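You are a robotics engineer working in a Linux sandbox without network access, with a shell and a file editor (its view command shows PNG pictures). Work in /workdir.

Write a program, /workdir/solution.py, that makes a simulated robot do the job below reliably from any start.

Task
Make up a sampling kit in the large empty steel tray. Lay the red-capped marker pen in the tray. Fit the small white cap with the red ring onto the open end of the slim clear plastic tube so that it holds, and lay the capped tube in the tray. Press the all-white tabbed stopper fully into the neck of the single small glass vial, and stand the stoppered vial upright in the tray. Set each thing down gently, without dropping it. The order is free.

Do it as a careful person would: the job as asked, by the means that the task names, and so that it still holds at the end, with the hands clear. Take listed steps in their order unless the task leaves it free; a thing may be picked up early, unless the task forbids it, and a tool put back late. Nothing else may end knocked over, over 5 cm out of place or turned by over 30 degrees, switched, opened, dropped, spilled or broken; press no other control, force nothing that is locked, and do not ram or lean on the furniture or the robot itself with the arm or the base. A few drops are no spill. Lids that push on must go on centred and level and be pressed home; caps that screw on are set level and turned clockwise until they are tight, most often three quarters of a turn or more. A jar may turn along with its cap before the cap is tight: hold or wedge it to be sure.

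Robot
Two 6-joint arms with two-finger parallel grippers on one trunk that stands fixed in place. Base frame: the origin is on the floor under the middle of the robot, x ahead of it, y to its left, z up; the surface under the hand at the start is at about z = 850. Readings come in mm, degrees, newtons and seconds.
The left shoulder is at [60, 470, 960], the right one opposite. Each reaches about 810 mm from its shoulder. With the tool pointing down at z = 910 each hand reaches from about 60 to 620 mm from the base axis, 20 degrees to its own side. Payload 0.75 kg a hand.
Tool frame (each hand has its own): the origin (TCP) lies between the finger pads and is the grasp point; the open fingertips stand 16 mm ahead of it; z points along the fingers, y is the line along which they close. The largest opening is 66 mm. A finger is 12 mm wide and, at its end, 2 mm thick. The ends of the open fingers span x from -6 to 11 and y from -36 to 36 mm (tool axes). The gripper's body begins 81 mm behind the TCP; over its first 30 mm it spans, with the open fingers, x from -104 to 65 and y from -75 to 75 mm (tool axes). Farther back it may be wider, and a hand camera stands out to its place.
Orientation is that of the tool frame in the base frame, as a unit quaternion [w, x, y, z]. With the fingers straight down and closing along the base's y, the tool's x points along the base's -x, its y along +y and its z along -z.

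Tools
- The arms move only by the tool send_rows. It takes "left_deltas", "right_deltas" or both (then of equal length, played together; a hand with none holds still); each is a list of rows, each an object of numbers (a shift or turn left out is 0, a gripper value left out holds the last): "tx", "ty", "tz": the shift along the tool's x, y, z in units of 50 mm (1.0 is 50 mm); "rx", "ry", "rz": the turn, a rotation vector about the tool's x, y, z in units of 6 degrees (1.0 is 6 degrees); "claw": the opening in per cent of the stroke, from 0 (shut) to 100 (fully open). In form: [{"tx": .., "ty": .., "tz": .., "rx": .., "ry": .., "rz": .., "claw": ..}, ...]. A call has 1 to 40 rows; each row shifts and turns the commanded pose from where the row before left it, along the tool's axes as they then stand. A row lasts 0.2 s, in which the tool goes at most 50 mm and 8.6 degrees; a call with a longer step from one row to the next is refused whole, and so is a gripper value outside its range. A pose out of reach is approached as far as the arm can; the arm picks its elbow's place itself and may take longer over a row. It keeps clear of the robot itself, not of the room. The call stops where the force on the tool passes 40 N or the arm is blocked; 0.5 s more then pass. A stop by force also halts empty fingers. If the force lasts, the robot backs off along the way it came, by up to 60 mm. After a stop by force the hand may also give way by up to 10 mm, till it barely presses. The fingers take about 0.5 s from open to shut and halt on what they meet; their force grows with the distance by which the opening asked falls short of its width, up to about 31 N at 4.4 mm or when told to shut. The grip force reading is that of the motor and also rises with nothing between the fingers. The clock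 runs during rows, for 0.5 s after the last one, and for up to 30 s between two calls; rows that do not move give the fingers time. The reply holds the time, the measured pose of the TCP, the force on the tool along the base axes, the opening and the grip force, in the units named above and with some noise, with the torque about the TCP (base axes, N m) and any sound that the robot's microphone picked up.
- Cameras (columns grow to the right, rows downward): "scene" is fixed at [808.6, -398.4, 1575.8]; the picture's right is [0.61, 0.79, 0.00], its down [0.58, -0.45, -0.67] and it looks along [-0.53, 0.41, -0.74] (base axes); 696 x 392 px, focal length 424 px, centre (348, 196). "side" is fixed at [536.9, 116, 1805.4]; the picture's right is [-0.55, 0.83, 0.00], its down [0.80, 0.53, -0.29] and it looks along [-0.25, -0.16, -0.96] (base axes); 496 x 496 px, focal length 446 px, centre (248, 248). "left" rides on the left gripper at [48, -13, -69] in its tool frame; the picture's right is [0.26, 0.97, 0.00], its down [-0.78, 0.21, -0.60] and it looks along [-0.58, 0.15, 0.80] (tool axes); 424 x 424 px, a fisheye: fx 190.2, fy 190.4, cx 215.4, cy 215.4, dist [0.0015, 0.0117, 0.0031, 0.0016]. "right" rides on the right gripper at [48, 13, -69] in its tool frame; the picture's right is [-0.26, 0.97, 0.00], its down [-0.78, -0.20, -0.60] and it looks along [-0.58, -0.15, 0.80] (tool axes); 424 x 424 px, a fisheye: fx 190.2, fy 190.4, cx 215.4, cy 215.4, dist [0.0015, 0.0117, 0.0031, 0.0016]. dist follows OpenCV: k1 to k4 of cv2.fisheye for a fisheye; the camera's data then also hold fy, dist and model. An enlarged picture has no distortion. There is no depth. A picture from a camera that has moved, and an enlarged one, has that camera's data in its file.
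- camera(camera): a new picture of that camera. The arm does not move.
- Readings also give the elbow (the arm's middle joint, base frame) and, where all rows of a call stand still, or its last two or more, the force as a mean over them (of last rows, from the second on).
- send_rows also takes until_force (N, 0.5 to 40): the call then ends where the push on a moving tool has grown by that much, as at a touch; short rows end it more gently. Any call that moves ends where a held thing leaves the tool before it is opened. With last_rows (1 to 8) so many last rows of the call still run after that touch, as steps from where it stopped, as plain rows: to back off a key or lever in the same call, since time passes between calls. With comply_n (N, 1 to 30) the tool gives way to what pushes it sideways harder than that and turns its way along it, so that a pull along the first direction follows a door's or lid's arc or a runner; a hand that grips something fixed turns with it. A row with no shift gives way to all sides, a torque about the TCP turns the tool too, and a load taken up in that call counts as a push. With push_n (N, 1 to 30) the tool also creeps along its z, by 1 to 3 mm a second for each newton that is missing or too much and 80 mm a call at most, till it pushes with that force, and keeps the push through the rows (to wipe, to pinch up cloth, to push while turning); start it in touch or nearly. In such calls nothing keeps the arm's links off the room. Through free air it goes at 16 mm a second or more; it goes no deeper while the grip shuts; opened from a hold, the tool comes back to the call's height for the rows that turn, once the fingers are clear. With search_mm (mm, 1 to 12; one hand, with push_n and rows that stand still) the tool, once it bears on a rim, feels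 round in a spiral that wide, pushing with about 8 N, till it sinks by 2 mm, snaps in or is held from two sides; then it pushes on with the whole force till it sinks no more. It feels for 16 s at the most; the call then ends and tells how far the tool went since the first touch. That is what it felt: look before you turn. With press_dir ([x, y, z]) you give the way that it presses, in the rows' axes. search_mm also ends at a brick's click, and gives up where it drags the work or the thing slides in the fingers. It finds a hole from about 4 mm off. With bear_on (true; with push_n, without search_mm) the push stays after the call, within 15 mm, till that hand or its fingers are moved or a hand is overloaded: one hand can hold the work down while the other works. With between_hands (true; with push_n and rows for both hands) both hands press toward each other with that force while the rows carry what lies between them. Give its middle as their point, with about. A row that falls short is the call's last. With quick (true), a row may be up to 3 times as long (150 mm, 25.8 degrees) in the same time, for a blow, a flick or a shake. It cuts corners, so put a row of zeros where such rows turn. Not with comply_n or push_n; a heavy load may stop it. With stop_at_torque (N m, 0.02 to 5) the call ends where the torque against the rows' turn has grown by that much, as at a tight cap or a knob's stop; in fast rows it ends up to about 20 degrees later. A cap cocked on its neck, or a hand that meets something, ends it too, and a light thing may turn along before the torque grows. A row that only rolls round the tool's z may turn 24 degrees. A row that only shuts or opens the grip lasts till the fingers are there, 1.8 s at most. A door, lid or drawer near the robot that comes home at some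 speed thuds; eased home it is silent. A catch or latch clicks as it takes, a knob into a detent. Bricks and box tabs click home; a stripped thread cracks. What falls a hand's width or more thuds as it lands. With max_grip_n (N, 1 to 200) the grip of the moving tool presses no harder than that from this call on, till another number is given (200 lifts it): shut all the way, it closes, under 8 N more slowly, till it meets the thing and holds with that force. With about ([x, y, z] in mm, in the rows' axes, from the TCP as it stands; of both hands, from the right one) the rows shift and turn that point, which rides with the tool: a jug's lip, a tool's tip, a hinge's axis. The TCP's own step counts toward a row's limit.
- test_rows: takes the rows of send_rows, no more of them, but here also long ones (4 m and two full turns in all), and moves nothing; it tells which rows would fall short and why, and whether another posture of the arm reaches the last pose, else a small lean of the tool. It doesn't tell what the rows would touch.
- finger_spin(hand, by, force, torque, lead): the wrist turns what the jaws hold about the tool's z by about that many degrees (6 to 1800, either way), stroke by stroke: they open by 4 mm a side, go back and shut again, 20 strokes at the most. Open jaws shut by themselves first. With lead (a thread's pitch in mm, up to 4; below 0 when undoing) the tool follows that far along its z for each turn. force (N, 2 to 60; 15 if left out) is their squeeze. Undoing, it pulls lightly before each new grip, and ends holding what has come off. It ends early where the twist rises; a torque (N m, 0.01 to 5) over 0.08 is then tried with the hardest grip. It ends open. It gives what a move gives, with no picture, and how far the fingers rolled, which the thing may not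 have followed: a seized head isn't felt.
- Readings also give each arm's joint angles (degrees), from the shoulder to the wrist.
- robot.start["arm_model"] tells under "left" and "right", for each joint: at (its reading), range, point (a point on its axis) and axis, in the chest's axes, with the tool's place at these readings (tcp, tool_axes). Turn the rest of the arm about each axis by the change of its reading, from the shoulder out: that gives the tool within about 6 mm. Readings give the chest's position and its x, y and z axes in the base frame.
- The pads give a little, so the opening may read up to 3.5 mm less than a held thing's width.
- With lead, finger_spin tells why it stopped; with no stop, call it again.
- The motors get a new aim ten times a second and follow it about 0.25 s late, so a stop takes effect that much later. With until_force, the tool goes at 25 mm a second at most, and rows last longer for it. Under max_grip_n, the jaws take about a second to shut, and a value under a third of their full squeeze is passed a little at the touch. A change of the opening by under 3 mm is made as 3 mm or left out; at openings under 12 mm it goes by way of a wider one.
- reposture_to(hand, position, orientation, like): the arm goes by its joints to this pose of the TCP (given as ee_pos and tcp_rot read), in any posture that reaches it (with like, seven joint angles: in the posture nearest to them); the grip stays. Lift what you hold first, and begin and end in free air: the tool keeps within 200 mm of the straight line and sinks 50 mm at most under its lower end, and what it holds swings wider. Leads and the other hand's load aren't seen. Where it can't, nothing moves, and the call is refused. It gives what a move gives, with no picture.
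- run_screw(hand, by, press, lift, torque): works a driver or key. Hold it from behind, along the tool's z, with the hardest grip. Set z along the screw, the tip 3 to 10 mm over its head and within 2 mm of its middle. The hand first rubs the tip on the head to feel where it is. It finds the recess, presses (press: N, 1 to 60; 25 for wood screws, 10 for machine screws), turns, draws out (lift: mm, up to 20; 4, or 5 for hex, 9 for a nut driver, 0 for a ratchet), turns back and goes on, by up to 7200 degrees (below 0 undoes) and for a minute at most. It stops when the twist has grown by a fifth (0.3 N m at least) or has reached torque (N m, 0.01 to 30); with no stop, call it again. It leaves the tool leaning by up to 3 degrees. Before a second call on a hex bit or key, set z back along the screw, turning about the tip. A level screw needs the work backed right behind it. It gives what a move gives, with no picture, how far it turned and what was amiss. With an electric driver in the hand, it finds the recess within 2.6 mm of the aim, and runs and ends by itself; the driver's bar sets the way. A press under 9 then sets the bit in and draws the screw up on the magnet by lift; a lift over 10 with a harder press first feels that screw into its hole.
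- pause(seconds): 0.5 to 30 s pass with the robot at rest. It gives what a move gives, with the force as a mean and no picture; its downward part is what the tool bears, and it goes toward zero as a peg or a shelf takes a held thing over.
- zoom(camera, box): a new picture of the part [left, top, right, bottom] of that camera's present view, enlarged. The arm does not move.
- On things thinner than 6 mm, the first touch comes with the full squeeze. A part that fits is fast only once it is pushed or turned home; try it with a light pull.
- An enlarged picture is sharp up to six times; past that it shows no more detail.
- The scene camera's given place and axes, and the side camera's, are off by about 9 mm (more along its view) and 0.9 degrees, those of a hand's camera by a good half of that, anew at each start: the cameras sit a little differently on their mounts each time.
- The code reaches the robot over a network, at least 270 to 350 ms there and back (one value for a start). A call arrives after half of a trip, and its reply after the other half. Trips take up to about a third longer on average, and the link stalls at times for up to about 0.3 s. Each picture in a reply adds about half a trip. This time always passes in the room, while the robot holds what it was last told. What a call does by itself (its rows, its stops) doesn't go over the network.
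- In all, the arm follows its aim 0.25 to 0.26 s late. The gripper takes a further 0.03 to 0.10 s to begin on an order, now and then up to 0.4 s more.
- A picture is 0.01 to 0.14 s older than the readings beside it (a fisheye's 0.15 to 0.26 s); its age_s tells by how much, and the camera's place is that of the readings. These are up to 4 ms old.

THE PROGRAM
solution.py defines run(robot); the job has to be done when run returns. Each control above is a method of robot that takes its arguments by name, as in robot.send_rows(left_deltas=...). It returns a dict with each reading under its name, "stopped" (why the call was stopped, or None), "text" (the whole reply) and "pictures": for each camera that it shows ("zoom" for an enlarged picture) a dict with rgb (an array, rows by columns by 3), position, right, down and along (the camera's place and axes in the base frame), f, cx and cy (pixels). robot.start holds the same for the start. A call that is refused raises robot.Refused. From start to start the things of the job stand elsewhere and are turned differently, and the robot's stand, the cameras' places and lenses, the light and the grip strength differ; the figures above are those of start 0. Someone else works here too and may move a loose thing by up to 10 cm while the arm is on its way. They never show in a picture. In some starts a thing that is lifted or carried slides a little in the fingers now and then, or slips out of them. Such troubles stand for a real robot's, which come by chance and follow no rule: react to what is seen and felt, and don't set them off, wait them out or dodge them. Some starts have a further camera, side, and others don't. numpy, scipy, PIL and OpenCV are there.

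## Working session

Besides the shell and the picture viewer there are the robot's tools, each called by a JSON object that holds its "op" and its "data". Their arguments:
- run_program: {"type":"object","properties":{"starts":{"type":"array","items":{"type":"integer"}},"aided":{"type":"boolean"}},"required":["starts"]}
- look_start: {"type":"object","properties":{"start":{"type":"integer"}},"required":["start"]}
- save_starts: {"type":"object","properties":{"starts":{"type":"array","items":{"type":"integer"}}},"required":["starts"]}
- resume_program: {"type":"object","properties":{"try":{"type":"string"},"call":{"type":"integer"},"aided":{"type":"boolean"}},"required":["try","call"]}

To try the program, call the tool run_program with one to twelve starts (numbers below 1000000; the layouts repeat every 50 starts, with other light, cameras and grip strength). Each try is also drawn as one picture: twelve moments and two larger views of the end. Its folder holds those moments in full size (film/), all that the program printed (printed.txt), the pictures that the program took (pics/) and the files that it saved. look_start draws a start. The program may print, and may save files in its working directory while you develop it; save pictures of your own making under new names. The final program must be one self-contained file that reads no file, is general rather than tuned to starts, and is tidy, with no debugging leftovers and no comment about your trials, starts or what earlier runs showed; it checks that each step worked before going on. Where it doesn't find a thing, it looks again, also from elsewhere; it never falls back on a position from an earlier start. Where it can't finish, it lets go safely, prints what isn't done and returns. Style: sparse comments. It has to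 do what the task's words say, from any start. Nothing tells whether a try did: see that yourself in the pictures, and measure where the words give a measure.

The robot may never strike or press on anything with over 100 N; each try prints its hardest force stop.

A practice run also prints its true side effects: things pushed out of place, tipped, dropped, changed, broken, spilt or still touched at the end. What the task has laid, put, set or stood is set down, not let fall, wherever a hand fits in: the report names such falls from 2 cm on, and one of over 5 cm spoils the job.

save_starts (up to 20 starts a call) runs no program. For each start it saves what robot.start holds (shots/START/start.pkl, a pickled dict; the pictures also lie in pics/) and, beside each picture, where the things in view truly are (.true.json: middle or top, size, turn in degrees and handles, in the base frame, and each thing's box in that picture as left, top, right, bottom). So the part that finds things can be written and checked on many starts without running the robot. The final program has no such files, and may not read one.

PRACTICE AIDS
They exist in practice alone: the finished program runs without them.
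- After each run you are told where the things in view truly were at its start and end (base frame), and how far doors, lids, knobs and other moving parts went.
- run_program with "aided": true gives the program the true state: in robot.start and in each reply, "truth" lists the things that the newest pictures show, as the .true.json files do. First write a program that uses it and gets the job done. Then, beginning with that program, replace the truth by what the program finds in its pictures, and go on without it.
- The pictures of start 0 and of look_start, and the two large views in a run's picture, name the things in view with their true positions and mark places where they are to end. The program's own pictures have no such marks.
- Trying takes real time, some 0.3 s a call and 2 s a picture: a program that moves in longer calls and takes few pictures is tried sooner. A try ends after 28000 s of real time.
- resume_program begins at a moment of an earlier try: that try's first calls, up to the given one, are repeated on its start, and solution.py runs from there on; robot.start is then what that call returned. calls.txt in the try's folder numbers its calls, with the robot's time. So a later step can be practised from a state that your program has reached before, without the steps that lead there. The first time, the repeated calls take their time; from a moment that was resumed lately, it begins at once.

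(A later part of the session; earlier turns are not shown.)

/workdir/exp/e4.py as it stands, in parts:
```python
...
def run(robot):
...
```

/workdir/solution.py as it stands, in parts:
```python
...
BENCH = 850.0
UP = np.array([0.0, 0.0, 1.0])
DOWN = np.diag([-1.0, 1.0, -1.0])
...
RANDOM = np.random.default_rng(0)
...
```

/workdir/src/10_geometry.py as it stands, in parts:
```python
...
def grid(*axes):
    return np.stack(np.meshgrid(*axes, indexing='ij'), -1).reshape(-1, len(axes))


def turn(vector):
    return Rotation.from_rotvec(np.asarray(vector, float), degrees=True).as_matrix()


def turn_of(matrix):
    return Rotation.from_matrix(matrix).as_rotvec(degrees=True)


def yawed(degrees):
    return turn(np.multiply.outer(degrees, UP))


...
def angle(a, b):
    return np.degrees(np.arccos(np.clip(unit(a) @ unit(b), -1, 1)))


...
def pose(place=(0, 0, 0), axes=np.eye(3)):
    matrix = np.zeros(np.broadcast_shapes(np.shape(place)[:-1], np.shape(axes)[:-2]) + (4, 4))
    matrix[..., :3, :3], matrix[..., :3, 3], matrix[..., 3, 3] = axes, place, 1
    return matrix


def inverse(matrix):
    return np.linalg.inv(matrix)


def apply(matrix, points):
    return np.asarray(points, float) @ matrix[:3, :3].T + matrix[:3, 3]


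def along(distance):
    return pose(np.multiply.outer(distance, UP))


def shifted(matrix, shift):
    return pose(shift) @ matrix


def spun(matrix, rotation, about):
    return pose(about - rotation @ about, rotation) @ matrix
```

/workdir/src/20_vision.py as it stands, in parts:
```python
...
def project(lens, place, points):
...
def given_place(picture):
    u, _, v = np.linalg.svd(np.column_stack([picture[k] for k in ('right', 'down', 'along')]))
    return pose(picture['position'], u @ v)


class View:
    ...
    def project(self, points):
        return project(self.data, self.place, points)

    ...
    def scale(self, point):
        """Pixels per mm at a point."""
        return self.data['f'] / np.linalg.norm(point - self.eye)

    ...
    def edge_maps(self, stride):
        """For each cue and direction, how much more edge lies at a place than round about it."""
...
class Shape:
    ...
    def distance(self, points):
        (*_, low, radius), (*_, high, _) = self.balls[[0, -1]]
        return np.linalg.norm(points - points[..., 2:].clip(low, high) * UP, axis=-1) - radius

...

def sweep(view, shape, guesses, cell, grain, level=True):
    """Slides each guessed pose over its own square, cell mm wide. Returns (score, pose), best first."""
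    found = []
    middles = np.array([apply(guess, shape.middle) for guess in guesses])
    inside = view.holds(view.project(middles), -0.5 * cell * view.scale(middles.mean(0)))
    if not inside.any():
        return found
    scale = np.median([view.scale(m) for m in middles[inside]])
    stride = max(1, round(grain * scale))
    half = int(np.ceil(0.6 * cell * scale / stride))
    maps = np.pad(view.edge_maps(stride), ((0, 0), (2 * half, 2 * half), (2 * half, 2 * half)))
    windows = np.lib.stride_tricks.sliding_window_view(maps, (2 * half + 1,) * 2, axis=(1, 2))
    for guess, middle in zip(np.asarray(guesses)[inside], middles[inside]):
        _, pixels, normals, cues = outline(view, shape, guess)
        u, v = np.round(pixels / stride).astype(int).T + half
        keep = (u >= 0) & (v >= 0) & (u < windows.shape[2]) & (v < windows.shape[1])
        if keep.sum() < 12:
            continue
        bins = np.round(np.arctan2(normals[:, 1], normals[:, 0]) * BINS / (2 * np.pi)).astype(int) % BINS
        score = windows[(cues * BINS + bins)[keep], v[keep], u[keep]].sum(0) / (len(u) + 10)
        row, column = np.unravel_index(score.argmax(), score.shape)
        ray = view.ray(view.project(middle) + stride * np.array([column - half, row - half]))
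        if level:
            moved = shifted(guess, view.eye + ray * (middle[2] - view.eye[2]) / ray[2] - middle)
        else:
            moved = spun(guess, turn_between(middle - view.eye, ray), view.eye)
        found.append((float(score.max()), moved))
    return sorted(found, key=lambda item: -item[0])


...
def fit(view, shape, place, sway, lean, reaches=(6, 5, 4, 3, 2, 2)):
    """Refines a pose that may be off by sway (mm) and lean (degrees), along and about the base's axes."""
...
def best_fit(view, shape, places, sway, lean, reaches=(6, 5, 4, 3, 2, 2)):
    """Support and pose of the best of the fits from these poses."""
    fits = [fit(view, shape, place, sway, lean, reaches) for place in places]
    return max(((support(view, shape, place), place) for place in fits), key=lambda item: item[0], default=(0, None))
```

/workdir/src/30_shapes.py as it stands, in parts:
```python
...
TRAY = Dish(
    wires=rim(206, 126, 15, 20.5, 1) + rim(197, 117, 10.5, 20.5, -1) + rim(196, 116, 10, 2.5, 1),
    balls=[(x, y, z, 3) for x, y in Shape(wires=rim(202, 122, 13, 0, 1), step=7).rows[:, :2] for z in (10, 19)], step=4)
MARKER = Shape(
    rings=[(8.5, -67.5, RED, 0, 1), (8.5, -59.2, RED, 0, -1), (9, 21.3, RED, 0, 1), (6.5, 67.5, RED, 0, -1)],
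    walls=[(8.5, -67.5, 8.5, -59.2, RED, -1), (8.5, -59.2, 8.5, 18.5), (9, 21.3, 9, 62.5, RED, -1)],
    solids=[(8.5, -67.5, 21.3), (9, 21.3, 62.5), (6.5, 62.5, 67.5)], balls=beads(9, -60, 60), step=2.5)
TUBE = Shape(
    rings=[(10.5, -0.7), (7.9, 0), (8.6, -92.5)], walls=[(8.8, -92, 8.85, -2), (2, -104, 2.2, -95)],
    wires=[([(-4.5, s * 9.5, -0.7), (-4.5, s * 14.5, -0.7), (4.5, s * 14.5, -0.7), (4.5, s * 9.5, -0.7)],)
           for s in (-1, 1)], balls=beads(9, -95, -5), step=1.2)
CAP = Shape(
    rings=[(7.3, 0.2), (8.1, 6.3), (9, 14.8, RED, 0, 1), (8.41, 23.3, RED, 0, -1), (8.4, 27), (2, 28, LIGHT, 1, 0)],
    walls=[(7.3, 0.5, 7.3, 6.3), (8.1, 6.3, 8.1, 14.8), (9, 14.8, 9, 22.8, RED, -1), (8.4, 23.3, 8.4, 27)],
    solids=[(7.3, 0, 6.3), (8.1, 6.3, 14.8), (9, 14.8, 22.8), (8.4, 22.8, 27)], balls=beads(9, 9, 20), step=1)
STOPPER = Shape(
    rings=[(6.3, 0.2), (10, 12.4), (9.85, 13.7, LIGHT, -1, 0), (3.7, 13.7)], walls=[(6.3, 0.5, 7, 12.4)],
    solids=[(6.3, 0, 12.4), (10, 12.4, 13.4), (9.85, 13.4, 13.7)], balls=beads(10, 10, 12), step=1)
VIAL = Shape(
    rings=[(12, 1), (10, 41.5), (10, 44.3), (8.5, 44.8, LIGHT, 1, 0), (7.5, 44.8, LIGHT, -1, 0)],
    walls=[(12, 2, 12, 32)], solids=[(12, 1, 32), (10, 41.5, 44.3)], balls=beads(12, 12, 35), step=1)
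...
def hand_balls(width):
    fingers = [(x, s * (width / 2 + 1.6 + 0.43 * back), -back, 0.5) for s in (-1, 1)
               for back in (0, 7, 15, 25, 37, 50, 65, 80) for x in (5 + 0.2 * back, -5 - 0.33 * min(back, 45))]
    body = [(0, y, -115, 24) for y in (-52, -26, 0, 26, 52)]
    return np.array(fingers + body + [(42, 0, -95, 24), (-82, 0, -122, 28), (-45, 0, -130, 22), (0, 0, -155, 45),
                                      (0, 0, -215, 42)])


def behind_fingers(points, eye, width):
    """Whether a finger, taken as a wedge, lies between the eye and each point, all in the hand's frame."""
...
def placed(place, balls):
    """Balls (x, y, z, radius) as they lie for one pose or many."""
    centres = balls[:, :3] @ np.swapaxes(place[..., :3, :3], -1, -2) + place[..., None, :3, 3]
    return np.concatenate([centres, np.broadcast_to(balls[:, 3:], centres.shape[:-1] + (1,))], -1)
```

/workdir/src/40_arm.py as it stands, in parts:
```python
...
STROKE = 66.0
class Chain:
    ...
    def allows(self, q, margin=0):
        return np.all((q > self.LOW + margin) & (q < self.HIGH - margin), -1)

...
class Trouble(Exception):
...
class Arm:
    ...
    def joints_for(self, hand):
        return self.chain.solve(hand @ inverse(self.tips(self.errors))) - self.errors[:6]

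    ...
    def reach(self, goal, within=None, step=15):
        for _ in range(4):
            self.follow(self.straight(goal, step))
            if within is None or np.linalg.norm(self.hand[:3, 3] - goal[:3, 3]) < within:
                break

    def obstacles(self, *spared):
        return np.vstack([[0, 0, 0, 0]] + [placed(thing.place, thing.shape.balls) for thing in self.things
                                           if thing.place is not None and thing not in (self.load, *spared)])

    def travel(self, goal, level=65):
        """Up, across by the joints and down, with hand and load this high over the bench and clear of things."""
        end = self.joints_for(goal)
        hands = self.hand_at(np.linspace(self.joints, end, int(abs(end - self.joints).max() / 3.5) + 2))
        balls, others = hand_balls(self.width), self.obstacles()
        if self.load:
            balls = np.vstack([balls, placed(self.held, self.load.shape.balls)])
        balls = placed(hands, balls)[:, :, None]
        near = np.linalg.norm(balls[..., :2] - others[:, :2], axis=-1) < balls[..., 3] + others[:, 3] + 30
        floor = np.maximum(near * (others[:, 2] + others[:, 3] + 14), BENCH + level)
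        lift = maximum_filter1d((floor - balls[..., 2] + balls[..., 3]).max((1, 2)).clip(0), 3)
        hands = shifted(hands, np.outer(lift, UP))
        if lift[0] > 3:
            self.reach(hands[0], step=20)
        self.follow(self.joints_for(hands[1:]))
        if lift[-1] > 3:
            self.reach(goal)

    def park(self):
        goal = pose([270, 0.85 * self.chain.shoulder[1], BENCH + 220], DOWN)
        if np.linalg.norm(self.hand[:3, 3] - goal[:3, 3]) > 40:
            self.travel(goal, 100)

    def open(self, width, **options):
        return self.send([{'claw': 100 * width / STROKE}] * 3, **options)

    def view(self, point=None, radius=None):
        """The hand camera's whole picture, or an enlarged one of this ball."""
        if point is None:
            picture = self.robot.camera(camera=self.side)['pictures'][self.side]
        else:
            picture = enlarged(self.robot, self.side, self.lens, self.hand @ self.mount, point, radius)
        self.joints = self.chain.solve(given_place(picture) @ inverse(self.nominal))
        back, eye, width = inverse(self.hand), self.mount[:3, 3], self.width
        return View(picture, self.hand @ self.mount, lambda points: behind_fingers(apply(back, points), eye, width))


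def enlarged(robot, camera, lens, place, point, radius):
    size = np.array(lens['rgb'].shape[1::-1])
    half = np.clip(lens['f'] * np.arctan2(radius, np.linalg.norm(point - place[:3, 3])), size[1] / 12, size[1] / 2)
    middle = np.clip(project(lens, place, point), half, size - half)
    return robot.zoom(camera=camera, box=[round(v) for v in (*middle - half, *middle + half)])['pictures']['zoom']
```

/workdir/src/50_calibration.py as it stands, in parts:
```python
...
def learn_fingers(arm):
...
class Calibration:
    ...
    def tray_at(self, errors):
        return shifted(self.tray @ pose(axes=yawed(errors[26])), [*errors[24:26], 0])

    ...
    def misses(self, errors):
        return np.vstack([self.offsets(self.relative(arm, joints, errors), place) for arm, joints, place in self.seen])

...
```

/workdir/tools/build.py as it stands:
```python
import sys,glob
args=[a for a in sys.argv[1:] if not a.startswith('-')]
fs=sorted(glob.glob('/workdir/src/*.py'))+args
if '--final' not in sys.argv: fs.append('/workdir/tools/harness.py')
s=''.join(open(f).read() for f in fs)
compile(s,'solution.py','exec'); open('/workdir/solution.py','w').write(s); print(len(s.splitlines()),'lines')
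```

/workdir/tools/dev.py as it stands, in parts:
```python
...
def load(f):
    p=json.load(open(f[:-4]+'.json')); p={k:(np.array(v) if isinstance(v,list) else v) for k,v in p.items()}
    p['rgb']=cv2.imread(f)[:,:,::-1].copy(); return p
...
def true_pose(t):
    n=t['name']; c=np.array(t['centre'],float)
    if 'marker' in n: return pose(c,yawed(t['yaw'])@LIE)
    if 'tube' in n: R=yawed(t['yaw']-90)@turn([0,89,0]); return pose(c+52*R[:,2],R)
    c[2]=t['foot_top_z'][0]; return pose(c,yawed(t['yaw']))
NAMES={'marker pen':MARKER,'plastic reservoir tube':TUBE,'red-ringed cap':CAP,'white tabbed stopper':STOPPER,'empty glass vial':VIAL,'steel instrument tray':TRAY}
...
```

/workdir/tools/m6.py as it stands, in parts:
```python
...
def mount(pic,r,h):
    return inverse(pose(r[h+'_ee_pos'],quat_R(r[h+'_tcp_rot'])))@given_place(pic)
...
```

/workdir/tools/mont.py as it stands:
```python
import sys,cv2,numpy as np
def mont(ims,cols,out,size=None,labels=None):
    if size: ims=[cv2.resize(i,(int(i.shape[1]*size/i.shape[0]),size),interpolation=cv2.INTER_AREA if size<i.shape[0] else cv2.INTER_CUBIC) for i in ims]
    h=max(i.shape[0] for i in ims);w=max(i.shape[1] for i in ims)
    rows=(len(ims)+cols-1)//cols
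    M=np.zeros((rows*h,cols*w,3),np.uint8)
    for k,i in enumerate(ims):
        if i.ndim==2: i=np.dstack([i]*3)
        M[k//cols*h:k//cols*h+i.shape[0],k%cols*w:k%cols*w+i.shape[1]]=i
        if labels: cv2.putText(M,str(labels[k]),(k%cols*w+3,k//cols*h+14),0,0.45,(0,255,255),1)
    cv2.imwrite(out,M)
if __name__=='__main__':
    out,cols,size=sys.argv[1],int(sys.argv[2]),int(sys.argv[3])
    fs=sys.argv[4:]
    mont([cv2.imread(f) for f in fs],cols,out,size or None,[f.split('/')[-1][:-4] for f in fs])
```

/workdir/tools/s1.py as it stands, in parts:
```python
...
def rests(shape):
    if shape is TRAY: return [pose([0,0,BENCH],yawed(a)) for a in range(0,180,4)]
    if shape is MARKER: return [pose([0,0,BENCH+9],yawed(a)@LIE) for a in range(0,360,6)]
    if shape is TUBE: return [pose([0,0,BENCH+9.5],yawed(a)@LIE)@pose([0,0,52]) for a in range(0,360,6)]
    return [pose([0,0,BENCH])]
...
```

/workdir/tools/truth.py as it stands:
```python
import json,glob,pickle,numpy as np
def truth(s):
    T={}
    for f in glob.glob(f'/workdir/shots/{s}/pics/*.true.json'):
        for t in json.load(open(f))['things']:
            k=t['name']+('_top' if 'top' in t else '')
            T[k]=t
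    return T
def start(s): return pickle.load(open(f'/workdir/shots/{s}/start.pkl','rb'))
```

View /workdir/v/a.png

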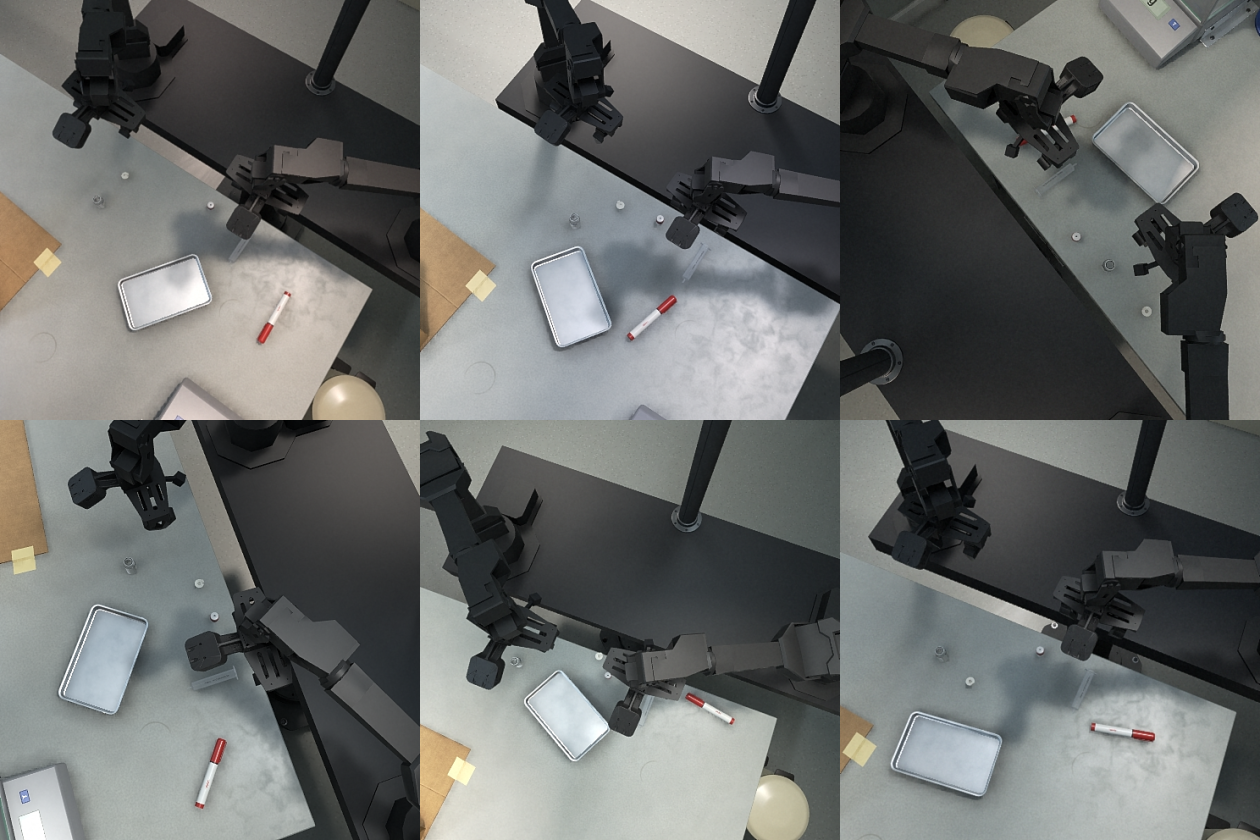

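```bash
cd /workdir && python3 - <<'E'
def sub(f,a,b,n=1):
    s=open(f).read(); assert s.count(a)>=1,(f,a); open(f,'w').write(s.replace(a,b) if n==0 else s.replace(a,b,n))
sub('src/20_vision.py','''def sweep(view, shape, guesses, cell, grain, level=True):
    """Slides each guessed pose over its own square, cell mm wide. Returns (score, pose), best first."""
    found = []
    middles = np.array([apply(guess, shape.middle) for guess in guesses])''','''def sweep(view, shape, guesses, cell, grain, level=True, taken=()):
    """Slides each guess over its own square, cell mm wide, past the balls taken. Gives (score, pose), best first."""
    found = []
    middles = (np.asarray(guesses) @ [*shape.middle, 1])[:, :3]''')
sub('src/20_vision.py','''    maps = np.pad(view.edge_maps(stride), ((0, 0), (2 * half, 2 * half), (2 * half, 2 * half)))
''','''    maps = view.edge_maps(stride)
    free = np.ones(maps.shape[1:], np.float32)
    for *centre, radius in taken:
        cv2.circle(free, np.round(view.project(centre) / stride).clip(-1e4, 1e4).astype(int).tolist(),
                   round((radius + 5) * view.scale(centre) / stride), 0, -1)
    maps = np.pad(maps * free, ((0, 0), (2 * half, 2 * half), (2 * half, 2 * half)))
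''')
s=open('src/40_arm.py').read()
i=s.index('\n\ndef enlarged'); open('src/40_arm.py','w').write(s[:i])
open('src/20_vision.py','a').write(s[i:]+'''

def mosaic(robot, camera, region):
    """One picture, enlarged three times, of all that a fixed camera shows of a region."""
    lens = robot.start['pictures'][camera]
    size = np.array(lens['rgb'].shape[1::-1])
    pixels = project(lens, given_place(lens), region)
    low = pixels.min(0).clip(0, size - size // 3).astype(int)
    high = (pixels.max(0) - size // 3).clip(low, size - size // 3).astype(int)
    whole = 3 * (high - low + size // 3)
    cx, cy = 3 * ([lens['cx'], lens['cy']] - low)
    total = np.zeros((*whole[::-1], 4), np.float32)
    fade = np.outer(*(np.minimum(np.arange(1, n + 1), np.arange(n, 0, -1)).clip(0, 30) for n in size[::-1]))
    for corner in grid(*map(np.linspace, low, high, np.ceil((high - low) / (size / 3 - 10)).astype(int) + 1)):
        tile = robot.zoom(camera=camera, box=[int(v) for v in (*corner, *corner + size // 3)])['pictures']['zoom']
        gain = 3 * lens['f'] / tile['f']
        warp = np.array([[gain, 0, cx - gain * tile['cx']], [0, gain, cy - gain * tile['cy']]])
        total += cv2.warpAffine(np.dstack([tile['rgb'] * fade[..., None], fade]).astype(np.float32), warp, whole.tolist())
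    return {**lens, 'rgb': total[..., :3] / (total[..., 3:] + 1e-6), 'f': 3 * lens['f'], 'cx': cx, 'cy': cy}
''')
sub('src/40_arm.py','''    def travel(self''','''    def effort(self, hands, width, *spared):
        """How awkward each pose of the hand is; infinite where it is out of reach or would touch something."""
        cost = np.full(hands.shape[:-2], np.inf)
        good = hands[..., 2, 2] < -0.1
        good[good] = self.chain.allows(self.joints_for(hands[good]), 5) if good.any() else []
        if not good.any():
            return cost
        hands = hands[good]
        q, balls = self.joints_for(hands), placed(hands, hand_balls(width))
        gaps = [648 - balls[..., 0] + (BENCH + 130 - balls[..., 2]).clip(0), 3 * (balls[..., 2] - BENCH - balls[..., 3])]
        for thing in self.things:
            if thing.place is not None and thing not in spared:
                gaps.append(thing.shape.distance(apply(inverse(thing.place), balls[..., :3])) - balls[..., 3])
        gap = (np.min(gaps, 0) - 8 * (balls[..., 3] > 1)).min(1)
        terms = [np.degrees(np.arccos(np.clip(-hands[:, 2, 2], -1, 1))) / 40, (62 - q[:, 2]).clip(0) / 15,
                 (35 - q[:, 4]).clip(0) / 15, q[:, 3] / 150, q[:, 5] / 250, (11 - gap).clip(0) / 4]
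        free = (gap > 3) & self.chain.allows(self.joints_for(shifted(hands @ along(-45), 20 * UP)))
        cost[good] = np.where(free, np.sum(np.square(terms), 0), np.inf)
        return cost

    def travel(self''')
sub('src/40_arm.py','''        back, eye, width = inverse(self.hand), self.mount[:3, 3], self.width
        return View(picture, self.hand @ self.mount, lambda points: behind_fingers(apply(back, points), eye, width))''',
'''        back, eye, width = inverse(self.hand), self.mount[:3, 3], self.width
        return View(picture, self.hand @ self.mount, lambda points: behind_fingers(apply(back, points), eye, width))''')
E
cat > src/60_things.py <<'E'


# Where the things are, and how they can be held.

LYING = turn([0, 90, 0])
SPINS = pose(axes=yawed(np.arange(0, 360, 12)))
REGION = grid([170, 680], [-400, 400], [BENCH])


def grips(heights, pitches, depth):
    """Hand poses in a thing's frame: the fingertips pass a point of its axis by depth, at a pitch to that axis."""
    height, pitch = grid(heights, [*pitches, *(-p for p in pitches if p)]).T
    return pose(np.outer(height, UP), turn(np.outer(pitch, [0, 1, 0])) @ DOWN) @ along(depth)


def resting(height, pitch=0, middle=0):
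    return pose([0, 0, BENCH + height], turn([0, pitch, 0])) @ along(-middle)


class Thing:
    def __init__(self, name, shape, width, holds, rests):
        self.name, self.shape, self.width, self.grips, self.rests, self.place = name, shape, width, holds, rests, None

    @property
    def middle(self):
        return apply(self.place, self.shape.middle)

    def candidates(self, view, rests, taken, count=3):
        """The likeliest places of the thing in a wide view."""
        large = self.shape.radius > 40
        cell = min(100 if large else 60, (view.eye[2] - BENCH) / 6)
        spots = grid(np.arange(160 + cell / 2, 680, cell), np.arange(-400 + cell / 2, 400, cell), [0])
        turned = [pose(axes=yawed(yaw)) @ rest for rest in rests
                  for yaw in range(0, 360, 5 if large else 360 if abs(rest[2, 2]) > 0.99 else 20)]
        found = []
        for _, place in sweep(view, self.shape, shifted(np.array(turned), spots[:, None]).reshape(-1, 4, 4), cell,
                              2.2 if large else 1, taken=taken)[:200]:
            middle = apply(place, self.shape.middle)
            if len(found) < count and all(np.linalg.norm(middle - apply(p, self.shape.middle)) > 20 for p in found):
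                found.append(place)
        return [fit(view, self.shape, place, [5, 5, 0.01], [0.01, 0.01, 4], (3, 2, 2)) for place in found]

    def locate(self, view, doubt):
        """Support and pose of the best match within doubt mm of the thing's place."""
        steps = 12 * np.arange(-round(doubt / 12), round(doubt / 12) + 1)
        yaws = [0] if self.place[2, 2] > 0.99 and self.shape.radius < 40 else np.arange(-doubt, doubt + 1, 3) / 2
        guesses = np.array([spun(self.place, yawed(yaw), self.middle) for yaw in yaws])
        guesses = shifted(guesses, grid(steps, steps, [-3, 0, 3])[:, None]).reshape(-1, 4, 4)
        found = sweep(view, self.shape, guesses, 12, 0.5 + self.shape.radius / 120)
        return best_fit(view, self.shape, [place for _, place in found[:6]], [5, 5, 2], [0.5, 0.5, 4])


def things_of_the_job():
    across = (45, 60, 75, 90, 105, 120, 135)
    return [Thing('tray', TRAY, None, None, [resting(0)]),
            Thing('marker', MARKER, 18, grips((-42, -20, 0, 40), across, 4.5), [resting(9, 90)]),
            Thing('cap', CAP, 18, grips([19.5], (0, 12, 24, 36, 48), 3), [resting(0), resting(8.5, 87, 14)]),
            Thing('vial', VIAL, 24, grips([25], (0, 15, 30, 40, 50), 6), [resting(0), resting(12, 90, 22)]),
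            Thing('stopper', STOPPER, 20, grips([13], (0, 12, 24, 36, 48), 3), [resting(0), resting(8, 73, 6)]),
            Thing('tube', TUBE, 17.7, grips((-70, -46, -22), across, 4.5), [resting(9.6, 89, -52)])]
E
cat > src/70_handling.py <<'E'


# Finding, taking and setting down.

GAP = 13


class Bench:
    def __init__(self, robot):
        self.robot, self.things, self.corrections = robot, things_of_the_job(), {}
        self.tray, self.marker, self.cap, self.vial, self.stopper, self.tube = self.things
        self.arms = self.left, self.right = [Arm(robot, side, self.things) for side in ('left', 'right')]

    def overview(self, camera):
        for arm in self.arms:
            arm.park()
        picture = mosaic(self.robot, camera, REGION)
        return View(picture, shifted(given_place(picture), self.corrections.get(camera, np.zeros(3))))

    def survey(self):
        view = self.overview('scene')
        for thing in self.things:
            thing.place = thing.candidates(view, thing.rests[:1], self.left.obstacles(thing))[0]
        for arm in self.arms:
            learn_fingers(arm)
        calibration = Calibration(self.arms, self.tray.place)
        if not calibration.run():
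            raise Trouble('the looks at the tray do not agree')
        self.corrections['scene'] = calibration.tray_at(calibration.errors)[:3, 3] - self.tray.place[:3, 3]
        for thing in self.things:
            thing.place = shifted(thing.place, self.corrections['scene'])
        self.tray.place = calibration.tray_at(calibration.errors)

    def look(self, arm, thing, doubt):
        score, place = thing.locate(arm.view(thing.middle, thing.shape.radius + doubt), doubt)
        if score > 0.5:
            thing.place = place
        return score > 0.5

    def clear_for(self, arm):
        for other in self.arms:
            if other is not arm and other.load is None:
                other.park()

    def inspect(self, thing):
        hands = thing.place @ SPINS[:, None] @ thing.grips[abs(thing.grips[:, 2, 3] - thing.shape.middle[2]) < 15]
        costs = np.array([arm.effort(hands @ along(-30), STROKE, thing) for arm in self.arms])
        side, spin, grip = np.unravel_index(costs.argmin(), costs.shape)
        if not np.isfinite(costs.min()):
            return False
        arm = self.arms[side]
        self.clear_for(arm)
        arm.travel(hands[spin, grip] @ along(-50 - thing.shape.radius / 2))
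        return self.look(arm, thing, 24)

    def room(self, thing, places):
        """How far the thing would be from all others at each place."""
        balls = placed(places, thing.shape.balls)
        return np.min([(other.shape.distance(apply(inverse(other.place), balls[..., :3])) - balls[..., 3]).min(-1)
                       for other in self.things if other is not thing and other.place is not None], 0)

    def places(self, thing, frame, low, high, count):
        """Resting places at random in a box of a frame, with their cost."""
        spots = RANDOM.uniform(low, high, (4000, 2))
        places = frame @ pose(np.pad(spots, ((0, 0), (0, 1))), yawed(RANDOM.uniform(0, 360, 4000))) @ thing.rests[0]
        room = self.room(thing, places)
        return places[room > 5][:count], ((16 - room[room > 5][:count]).clip(0) / 6) ** 2

    def tray_places(self, thing):
        frame = shifted(self.tray.place, [0, 0, 1 - BENCH])
        places, costs = self.places(thing, frame, [-85, -45], [85, 45], 150)
        if thing.shape.radius > 40:
            middles = apply(inverse(self.tray.place), (places @ [*thing.shape.middle, 1])[:, :3])
            costs += ((places[:, :3, 2] @ frame[:3, 1]) / 0.4) ** 2 + ((18 - abs(middles[:, 1])).clip(0) / 14) ** 2
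        return places, costs

    def bench_places(self, thing):
        places, costs = self.places(thing, np.eye(4), [270, -130], [420, 130], 400)
        outside = np.any(abs(apply(inverse(self.tray.place), places[:, :3, 3])[:, :2]) > [103, 63], 1)
        return places[outside][:80], costs[outside][:80]

    def plan(self, thing, goals, arms):
        """The arm, the hand's pose at the thing and that at the next stop, and whether this stop is a goal."""
        holder = next((arm for arm in self.arms if arm.load is thing), None)
        holds = thing.grips if holder is None else np.concatenate([thing.grips, [inverse(holder.held)]])
        strain = ((holds[:, 2, 3] - thing.shape.middle[2]) / 50) ** 2

        def efforts(arm, places, costs):
            hands = places[:, None, None] @ SPINS[:, None] @ holds
            return arm.effort(hands, thing.width + GAP, thing) + costs[:, None, None] + strain / 2, hands

        def options(stops, direct):
            for arm, (costs, hands) in stops.items():
                if holder is None:
                    taking, starts = efforts(arm, thing.place[None], np.zeros(1))
                    spin, grip = np.unravel_index((taking[0] + costs.min((0, 1))).argmin(), taking[0].shape)
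                    cost, start = taking[0, spin, grip], starts[0, spin, grip]
                else:
                    cost, start, grip = 0 if arm is holder else np.inf, None, -1
                stop = np.unravel_index(costs[..., grip].argmin(), costs.shape[:2])
                yield cost + costs[(*stop, grip)], arm, start, hands[(*stop, grip)], direct

        ends = {arm: efforts(arm, *goals) for arm in arms}
        best = min(options(ends, True), key=lambda option: option[0])
        if best[0] > 4:
            spots = self.bench_places(thing)
            relays = {arm: efforts(arm, *spots) for arm in self.arms}
            onward = np.min([(relays[arm][0] + ends[arm][0].min((0, 1))).min((1, 2)) for arm in arms], 0)
            relays = {arm: (costs + onward[:, None, None] + 1, hands) for arm, (costs, hands) in relays.items()}
            best = min(best, *options(relays, False), key=lambda option: option[0])
        if not np.isfinite(best[0]):
            raise Trouble(f'no way to move the {thing.name}')
        return best[1:]

    def see_held(self, arm):
        thing = arm.load
        if arm.width < thing.width - 6:
            raise Trouble(f'the {thing.name} is not in the hand')
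        hand, shape = arm.hand, thing.shape
        view = arm.view(apply(hand @ arm.held, shape.middle), shape.radius + 6)
        view = View(view.data, arm.mount, lambda points: behind_fingers(points, arm.mount[:3, 3], thing.width))
        guesses = [spun(shifted(arm.held, [x, 0, z]), turn([0, pitch, 0]), np.array([0, 0, -4]))
                   for x, z, pitch in grid([-4, 0, 4], [-3, 0, 3], range(-12, 13, 3))]
        found = sweep(view, shape, guesses, 6, 0.5 + shape.radius / 120, level=False)
        score, held = best_fit(view, shape, [place for _, place in found[:6]], [3, 1, 3], [2, 5, 2])
        if score > 0.45:
            arm.held = held
        return score > 0.45

    def take(self, arm, thing, hand):
        grip = inverse(thing.place) @ hand
        self.clear_for(arm)
        arm.open(thing.width + GAP)
        arm.travel(hand @ along(-45), 55)
        if not self.look(arm, thing, 10):
            raise Trouble(f'the {thing.name} is not where it was')
        arm.reach(thing.place @ grip @ along(-22), within=2.5)
        if not self.look(arm, thing, 5):
            raise Trouble(f'the {thing.name} is not where it was')
        arm.reach(thing.place @ grip, within=1.5, step=8)
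        arm.open(0)
        arm.load, arm.held = thing, inverse(arm.hand) @ thing.place
        arm.held = shifted(arm.held, [0, -apply(arm.held, grip[2, 3] * UP)[1], 0])
        arm.reach(shifted(arm.hand, 14 * UP), step=7)
        self.see_held(arm)

    def release(self, arm):
        thing = arm.load
        thing.place, arm.load = arm.hand @ arm.held, None
        arm.open(thing.width + GAP)
        arm.reach(arm.hand @ along(-45), step=10)

    def put(self, arm, hand):
        thing, place = arm.load, hand @ arm.held
        arm.travel(shifted(hand, 30 * UP), 30)
        self.see_held(arm)
        hand = place @ inverse(arm.held)
        arm.reach(shifted(hand, 8 * UP), within=2.5)
        arm.reach(shifted(hand, -1.5 * UP), step=3)
        self.release(arm)
        if not self.look(arm, thing, 10):
            raise Trouble(f'the {thing.name} did not stay where it was put')

    def fetch(self, thing, goals, arms):
        """Gets the thing into a hand that can bring it to a goal. Gives that arm and the hand's pose there."""
        for _ in range(8):
            arm, start, stop, direct = self.plan(thing, goals, arms)
            if start is not None:
                self.take(arm, thing, start)
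            elif direct:
                return arm, stop
            else:
                self.put(arm, stop)
        raise Trouble(f'no grip found on the {thing.name}')
E
cat > tools/p1.py <<'E'
from dev import *
import truth
class R: pass
SHORT=dict(zip(NAMES,('marker','tube','cap','stopper','vial','tray')))
def bench(s):
    r=R(); r.start=truth.start(s); b=Bench(r); T={}
    for f in glob.glob(f'/workdir/shots/{s}/pics/*.true.json'):
        T.update({t['name']:t for t in json.load(open(f))['things'] if 'centre' in t})
    for n,t in T.items():
        if n in SHORT: getattr(b,SHORT[n]).place=true_pose(t)
    return b
def tilt(h): return round(angle(h[:3,2],-UP))
def sim(b,thing,goals,arms):
    out=[]
    for _ in range(6):
        arm,start,stop,direct=b.plan(thing,goals,arms)
        if start is not None:
            arm.load,arm.held=thing,inverse(start)@thing.place; out.append('%s take t%d b%d'%(arm.side[0],tilt(start),arm.joints_for(start)[2]))
        else:
            c=arm.effort(stop[None],thing.width+GAP,thing)[0]
            thing.place=stop@arm.held; arm.load=None; out.append('put t%d b%d c%.1f'%(tilt(stop),arm.joints_for(stop)[2],c))
            if direct: break
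    return ' '.join(out)
if __name__=='__main__':
  for s in range(int(sys.argv[1]),int(sys.argv[2])):
    b=bench(s); t0=time.time(); o=[]
    if any(t.place is None for t in b.things): print(s,'missing'); continue
    for t in (b.marker,b.tube,b.vial):
        try: o.append(sim(b,t,b.tray_places(t),b.arms))
        except Trouble as e: o.append(str(e))
    print(s,' | '.join(o),round(time.time()-t0))
E
python3 tools/p1.py 0 12
```

```text
0 l take t30 b108 put t30 b53 c1.3 | l take t29 b88 put t29 b48 c1.9 | r take t30 b106 put t30 b49 c1.3 4
1 l take t15 b54 put t15 b64 c0.5 r take t15 b65 put t15 b63 c0.1 | l take t1 b77 put t1 b64 c0.0 r take t14 b72 put t14 b68 c0.5 | r take t30 b113 put t30 b53 c0.9 9
2 l take t0 b88 put t0 b52 c0.7 r take t15 b51 put t15 b51 c0.7 | r take t14 b58 put t14 b47 c2.9 | r take t30 b88 put t30 b63 c0.7 6
3 l take t30 b96 put t30 b49 c1.5 | l take t29 b92 put t29 b43 c2.1 | r take t40 b94 put t40 b45 c2.2 3
4 l take t15 b130 put t15 b53 c0.5 | l take t29 b92 put t29 b57 c1.5 | r take t30 b132 put t30 b53 c0.9 4
5 l take t0 b82 put t0 b90 c0.0 r take t15 b49 put t15 b52 c0.6 | r take t1 b50 put t12 b44 c2.1 | r take t15 b92 put t15 b49 c1.2 7
6 l take t15 b76 put t15 b58 c0.2 | l take t16 b84 put t16 b57 c0.6 | r take t30 b104 put t30 b53 c1.0 3
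7 l take t0 b114 put t0 b57 c0.1 r take t0 b54 put t0 b58 c0.1 | r take t29 b44 put t29 b66 c0.6 | r take t15 b104 put t15 b68 c0.1 8
8 l take t15 b108 put t15 b57 c0.2 | l take t14 b98 put t14 b54 c0.6 | r take t30 b110 put t30 b46 c1.7 3
9 l take t0 b79 put t0 b70 c0.1 r take t15 b50 put t15 b59 c0.2 | l take t1 b87 put t1 b78 c0.1 r take t14 b57 put t14 b47 c1.3 | r take t15 b65 put t15 b66 c0.1 9
10 l take t15 b107 put t15 b50 c0.9 | l take t29 b92 put t29 b59 c0.9 | r take t15 b106 put t15 b49 c0.8 4
11 l take t0 b89 put t0 b71 c0.3 r take t15 b62 put t15 b52 c0.6 | l take t1 b67 put t1 b62 c0.2 r take t14 b59 put t14 b47 c1.2 | r take t40 b90 put t40 b40 c3.1 8
```

```bash
cd /workdir && cat > tools/harness.py <<'E'


# ---- dev harness ----
import pickle,time,traceback
FULL={'marker':'marker pen','tube':'plastic reservoir tube','cap':'red-ringed cap','stopper':'white tabbed stopper','vial':'empty glass vial','tray':'steel instrument tray'}
class Log:
    def __init__(s,robot):
        s.r=robot; s.start=robot.start; s.Refused=robot.Refused; s.log=[]; s.tag=None; s.truth={}; s.t=0; s.extra=[]
        s.add('start',{},robot.start)
    def add(s,n,k,r):
        d={a:b for a,b in r.items() if a!='pictures'}
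        d['pics']={c:{a:b for a,b in p.items() if a!='rgb'} for c,p in r.get('pictures',{}).items()}
        s.t=r.get('t',s.t)
        for t in r.get('truth') or []:
            if 'centre' in t: s.truth[t['name']]=t
        s.log.append((n,k,d,s.tag))
        if r.get('stopped'): say('STOP',r['stopped'])
    def __getattr__(s,n):
        if n.startswith('__'): raise AttributeError(n)
        def f(**k):
            r=getattr(s.r,n)(**k); s.add(n,k,r); return r
        return f
    def __reduce__(s): return (_getlog,())
    def save(s): pickle.dump(s.log,open('log.pkl','wb')); pickle.dump(s.extra,open('extra.pkl','wb'))
LOG=None
def _getlog(): return LOG
def say(*a):
    with open('diag.txt','a') as f: print('#%d t%.0f'%(len(LOG.log)-1,LOG.t) if LOG else '',*a,file=f)
def record(kind,**k): LOG.extra.append(dict(kind=kind,call=len(LOG.log)-1,**k))
def err(thing,place):
    t=LOG.truth.get(FULL[thing.name])
    if not t or place is None: return ''
    m={'marker':0,'tube':-52,'cap':14,'stopper':10,'vial':22.4,'tray':11}[thing.name]
    return '%s tilt %.1f/%d'%((apply(place,[0,0,m])-t['centre']).round(1),angle(place[:3,2],UP),t['tilt'])
def wrap(cls,name):
    def deco(f):
        old=getattr(cls,name); setattr(cls,name,lambda *a,**k:f(old,*a,**k))
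    return deco
_best=best_fit; LAST=[None]
def best_fit(view,shape,*a,**k):
    r=_best(view,shape,*a,**k); LAST[0]=r; return r
@wrap(Bench,'look')
def _(old,s,arm,thing,*a,**k):
    prior=thing.place; r=old(s,arm,thing,*a,**k); sc,p=LAST[0]
    say('look',arm.side[0],thing.name,a,'%.2f'%sc,'moved',p is not None and (apply(p,thing.shape.middle)-apply(prior,thing.shape.middle)).round(1),'err',err(thing,p))
    record('look',name=thing.name,side=arm.side,hand=arm.hand,mount=arm.mount,width=arm.width,prior=prior,place=p,score=sc,args=a,truth=LOG.truth.get(FULL[thing.name]),shape=[n for n,v in globals().items() if v is thing.shape][0],held=arm.held if arm.load else None); return r
@wrap(Bench,'see_held')
def _(old,s,arm,*a,**k):
    prior=arm.held; thing=arm.load; r=old(s,arm,*a,**k); sc,p=LAST[0]
    say('held',arm.side[0],thing.name,'w%.1f'%arm.width,'%.2f'%sc,'moved',(apply(p,thing.shape.middle)-apply(prior,thing.shape.middle)).round(1),turn_of(p[:3,:3]@prior[:3,:3].T).round(1),'err',err(thing,arm.hand@p))
    record('held',name=thing.name,side=arm.side,hand=arm.hand,mount=arm.mount,width=arm.width,prior=prior,place=p,score=sc,truth=LOG.truth.get(FULL[thing.name]),shape=[n for n,v in globals().items() if v is thing.shape][0]); return r
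@wrap(Calibration,'run')
def _(old,s):
    r=old(s); say('cal',r,len(s.seen),np.linalg.norm(s.misses(s.errors),axis=1).round(1),s.errors[24:]); return r
@wrap(Arm,'reach')
def _(old,s,goal,*a,**k):
    n=len(LOG.log); old(s,goal,*a,**k); record('reach',side=s.side,n=len(LOG.log)-n,off=s.hand[:3,3]-goal[:3,3],q=s.joints,k=k)
def checkpoint(state,name):
    pickle.dump(state,open(f'state_{name}.pkl','wb')); say('CHECKPOINT',name)
def freeze(b):
    return dict(things={t.name:t.place for t in b.things},corr=b.corrections,start={k:v for k,v in b.robot.start.items()},truth=LOG.truth,
        arms=[dict(errors=a.errors,mount=a.mount,held=a.held,load=a.load and a.load.name,joints=a.joints,width=a.width) for a in b.arms])
def thaw(cls,robot,file):
    d=pickle.load(open(file,'rb')); robot.start=d['start']; b=cls(robot); b.corrections=d['corr']; LOG.truth={**d['truth'],**LOG.truth}
    for t in b.things: t.place=d['things'].get(t.name)
    for a,s in zip(b.arms,d['arms']): a.__dict__.update(s); a.load=s['load'] and getattr(b,s['load'])
    return b
np.set_printoptions(precision=2,suppress=True,linewidth=200)
_run=run
def run(robot):
    global LOG
    robot=LOG=Log(robot)
    try: _run(robot)
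    except Exception: say(traceback.format_exc()); raise
    finally: robot.save(); say('end; cpu %.0f'%time.process_time())
E
cat > exp/e5.py <<'E'


def run(robot):
    b=Bench(robot); b.survey()
    for t in b.things: say('survey',t.name,err(t,t.place))
    for t in b.things[1:]: b.inspect(t)
    for a in b.arms: a.park()
    checkpoint(freeze(b),'a')
    for t in (b.marker,b.tube,b.vial):
        b.put(*b.fetch(t,b.tray_places(t),b.arms))
    for a in b.arms: a.park()
E
python3 tools/build.py exp/e5.py
```

```text
1038 lines
```

{"op": "run_program", "data": {"starts": [0,1,2,3], "aided": true}}

```text
start 0: the program crashed; ended at 274 s after 86 calls; force stops 0; side effects: none; picture: runs/012_start0/film.png
truly, at the start (base frame, mm): marker pen middle [444.0, 230.0, 859.0], turned 2.0 degrees; steel instrument tray top [542.0, -21.0, 851.0], turned -36.0 degrees; plastic reservoir tube middle [348.0, 72.0, 859.0], turned -91.0 degrees; white tabbed stopper middle [356.0, -288.0, 860.0], turned 42.0 degrees; vial neck top [453.0, -295.0, 882.0], turned -68.0 degrees; empty glass vial middle [453.0, -295.0, 872.0], turned -68.0 degrees; red-ringed cap middle [300.0, -50.0, 864.0], turned -90.0 degrees; steel instrument tray middle [542.0, -21.0, 861.0], turned -36.0 degrees
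truly, at the end (base frame, mm): marker pen middle [345.0, 94.0, 873.0], turned -86.0 degrees; steel instrument tray top [542.0, -21.0, 851.0], turned -36.0 degrees; plastic reservoir tube middle [347.0, 70.0, 859.0], turned -90.0 degrees; white tabbed stopper middle [356.0, -288.0, 860.0], turned 42.0 degrees; vial neck top [453.0, -295.0, 882.0], turned -68.0 degrees; empty glass vial middle [453.0, -295.0, 872.0], turned -68.0 degrees; red-ringed cap middle [300.0, -50.0, 864.0], turned -90.0 degrees; steel instrument tray middle [542.0, -21.0, 861.0], turned -36.0 degrees; lab balance tare button middle [741.0, 170.0, 911.0], slid to -0.0 (shut 0.0, open 2.0)
truly, parts that move: lab balance tare button slides from 0 (shut) to 2 (open) mm: -0 at the start, -0 to -0 on the way, -0 at the end; lab balance side door slides from 0 (shut) to 108 (open) mm: 0 at the start, 0 to 0 on the way, 0 at the end; front carton flap turns from 0 (shut) to 180 (open) degrees: 104 at the start, 104 to 104 on the way, 104 at the end; back carton flap turns from 0 (shut) to 180 (open) degrees: 104 at the start, 104 to 104 on the way, 104 at the end
Traceback (most recent call last):
  File "solution.py", line 1036, in run
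    try: _run(robot)
         ~~~~^^^^^^^
  File "solution.py", line 962, in run
    b.put(*b.fetch(t,b.tray_places(t),b.arms))
           ~~~~~~~^^^^^^^^^^^^^^^^^^^^^^^^^^^
  File "solution.py", line 947, in fetch
    self.take(arm, thing, start)
    ~~~~~~~~~^^^^^^^^^^^^^^^^^^^
  File "solution.py", line 914, in take
    raise Trouble(f'the {thing.name} is not where it was')
<run_path>.Trouble: the marker is not where it was

start 1: the program crashed; ended at 224 s after 60 calls; force stops 0; side effects: none; picture: runs/012_start1/film.png
truly, at the start (base frame, mm): marker pen middle [455.0, 56.0, 859.0], turned 164.0 degrees; steel instrument tray top [512.0, -124.0, 851.0], turned 54.0 degrees; plastic reservoir tube middle [298.0, 72.0, 859.0], turned -91.0 degrees; white tabbed stopper middle [267.0, -150.0, 860.0], turned 154.0 degrees; vial neck top [361.0, -216.0, 882.0], turned 41.0 degrees; empty glass vial middle [361.0, -216.0, 872.0], turned 41.0 degrees; red-ringed cap middle [250.0, -50.0, 864.0], turned -90.0 degrees; steel instrument tray middle [512.0, -124.0, 861.0], turned 54.0 degrees
truly, at the end (base frame, mm): marker pen middle [455.0, 56.0, 859.0], turned 164.0 degrees; steel instrument tray top [512.0, -124.0, 851.0], turned 54.0 degrees; plastic reservoir tube middle [298.0, 72.0, 859.0], turned -91.0 degrees; white tabbed stopper middle [267.0, -150.0, 860.0], turned 154.0 degrees; vial neck top [361.0, -216.0, 882.0], turned 41.0 degrees; empty glass vial middle [361.0, -216.0, 872.0], turned 41.0 degrees; red-ringed cap middle [250.0, -50.0, 864.0], turned -90.0 degrees; steel instrument tray middle [512.0, -124.0, 861.0], turned 54.0 degrees
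truly, parts that move: lab balance tare button slides from 0 (shut) to 2 (open) mm: -0 at the start, -0 to -0 on the way, -0 at the end; lab balance side door slides from 0 (shut) to 108 (open) mm: 0 at the start, 0 to 0 on the way, 0 at the end; front carton flap turns from 0 (shut) to 180 (open) degrees: 104 at the start, 104 to 104 on the way, 104 at the end; back carton flap turns from 0 (shut) to 180 (open) degrees: 104 at the start, 104 to 104 on the way, 104 at the end
Traceback (most recent call last):
  File "solution.py", line 1036, in run
    try: _run(robot)
         ~~~~^^^^^^^
  File "solution.py", line 962, in run
    b.put(*b.fetch(t,b.tray_places(t),b.arms))
           ~~~~~~~^^^^^^^^^^^^^^^^^^^^^^^^^^^
  File "solution.py", line 945, in fetch
    arm, start, stop, direct = self.plan(thing, goals, arms)
                               ~~~~~~~~~^^^^^^^^^^^^^^^^^^^^
  File "solution.py", line 890, in plan
    raise Trouble(f'no way to move the {thing.name}')
<run_path>.Trouble: no way to move the marker

start 2: the program crashed; ended at 260 s after 67 calls; force stops 0; side effects: none; picture: runs/012_start2/film.png
truly, at the start (base frame, mm): marker pen middle [369.0, 187.0, 859.0], turned 74.0 degrees; steel instrument tray top [543.0, -82.0, 851.0], turned -178.0 degrees; plastic reservoir tube middle [298.0, 22.0, 859.0], turned -91.0 degrees; white tabbed stopper middle [209.0, -147.0, 860.0], turned -162.0 degrees; vial neck top [485.0, -190.0, 882.0], turned 76.0 degrees; empty glass vial middle [485.0, -190.0, 872.0], turned 76.0 degrees; red-ringed cap middle [250.0, -100.0, 864.0], turned -90.0 degrees; steel instrument tray middle [543.0, -82.0, 861.0], turned -178.0 degrees
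truly, at the end (base frame, mm): marker pen middle [308.0, 232.0, 859.0], turned 76.0 degrees; steel instrument tray top [543.0, -82.0, 851.0], turned -178.0 degrees; plastic reservoir tube middle [298.0, 22.0, 859.0], turned -91.0 degrees; white tabbed stopper middle [209.0, -147.0, 860.0], turned -162.0 degrees; vial neck top [485.0, -190.0, 882.0], turned 76.0 degrees; empty glass vial middle [485.0, -190.0, 872.0], turned 76.0 degrees; red-ringed cap middle [250.0, -100.0, 864.0], turned -90.0 degrees; steel instrument tray middle [543.0, -82.0, 861.0], turned -178.0 degrees; lab balance tare button middle [691.0, 120.0, 911.0], slid to -0.0 (shut 0.0, open 2.0); balance pan middle [812.0, 180.0, 943.0], turned -90.0 degrees
truly, parts that move: lab balance tare button slides from 0 (shut) to 2 (open) mm: -0 at the start, -0 to -0 on the way, -0 at the end; lab balance side door slides from 0 (shut) to 108 (open) mm: 0 at the start, 0 to 0 on the way, 0 at the end
Traceback (most recent call last):
  File "solution.py", line 1036, in run
    try: _run(robot)
         ~~~~^^^^^^^
  File "solution.py", line 962, in run
    b.put(*b.fetch(t,b.tray_places(t),b.arms))
           ~~~~~~~^^^^^^^^^^^^^^^^^^^^^^^^^^^
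  File "solution.py", line 947, in fetch
    self.take(arm, thing, start)
    ~~~~~~~~~^^^^^^^^^^^^^^^^^^^
  File "solution.py", line 914, in take
    raise Trouble(f'the {thing.name} is not where it was')
<run_path>.Trouble: the marker is not where it was

start 3: the program crashed; ended at 289 s after 93 calls; force stops 0; side effects: none; picture: runs/012_start3/film.png
truly, at the start (base frame, mm): marker pen middle [440.0, 155.0, 859.0], turned -9.0 degrees; steel instrument tray top [515.0, 5.0, 851.0], turned -8.0 degrees; plastic reservoir tube middle [298.0, 72.0, 859.0], turned -91.0 degrees; white tabbed stopper middle [248.0, -263.0, 860.0], turned 17.0 degrees; vial neck top [463.0, -173.0, 882.0], turned -117.0 degrees; empty glass vial middle [463.0, -173.0, 872.0], turned -117.0 degrees; red-ringed cap middle [250.0, -50.0, 864.0], turned -90.0 degrees; steel instrument tray middle [515.0, 5.0, 861.0], turned -8.0 degrees
truly, at the end (base frame, mm): marker pen middle [284.0, 121.0, 869.0], turned -86.0 degrees; steel instrument tray top [515.0, 5.0, 851.0], turned -8.0 degrees; plastic reservoir tube middle [298.0, 70.0, 859.0], turned -91.0 degrees; white tabbed stopper middle [248.0, -263.0, 860.0], turned 17.0 degrees; vial neck top [463.0, -173.0, 882.0], turned -117.0 degrees; empty glass vial middle [463.0, -173.0, 872.0], turned -117.0 degrees; red-ringed cap middle [250.0, -50.0, 864.0], turned -90.0 degrees; steel instrument tray middle [515.0, 5.0, 861.0], turned -8.0 degrees; lab balance tare button middle [691.0, 170.0, 911.0], slid to -0.0 (shut 0.0, open 2.0)
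truly, parts that move: lab balance tare button slides from 0 (shut) to 2 (open) mm: -0 at the start, -0 to -0 on the way, -0 at the end; lab balance side door slides from 0 (shut) to 108 (open) mm: 0 at the start, 0 to 0 on the way, 0 at the end; top drawer slides from 0 (shut) to 455 (open) mm: 0 at the start, 0 to 0 on the way, 0 at the end
Traceback (most recent call last):
  File "solution.py", line 1036, in run
    try: _run(robot)
         ~~~~^^^^^^^
  File "solution.py", line 962, in run
    b.put(*b.fetch(t,b.tray_places(t),b.arms))
           ~~~~~~~^^^^^^^^^^^^^^^^^^^^^^^^^^^
  File "solution.py", line 947, in fetch
    self.take(arm, thing, start)
    ~~~~~~~~~^^^^^^^^^^^^^^^^^^^
  File "solution.py", line 917, in take
    raise Trouble(f'the {thing.name} is not where it was')
<run_path>.Trouble: the marker is not where it was
```

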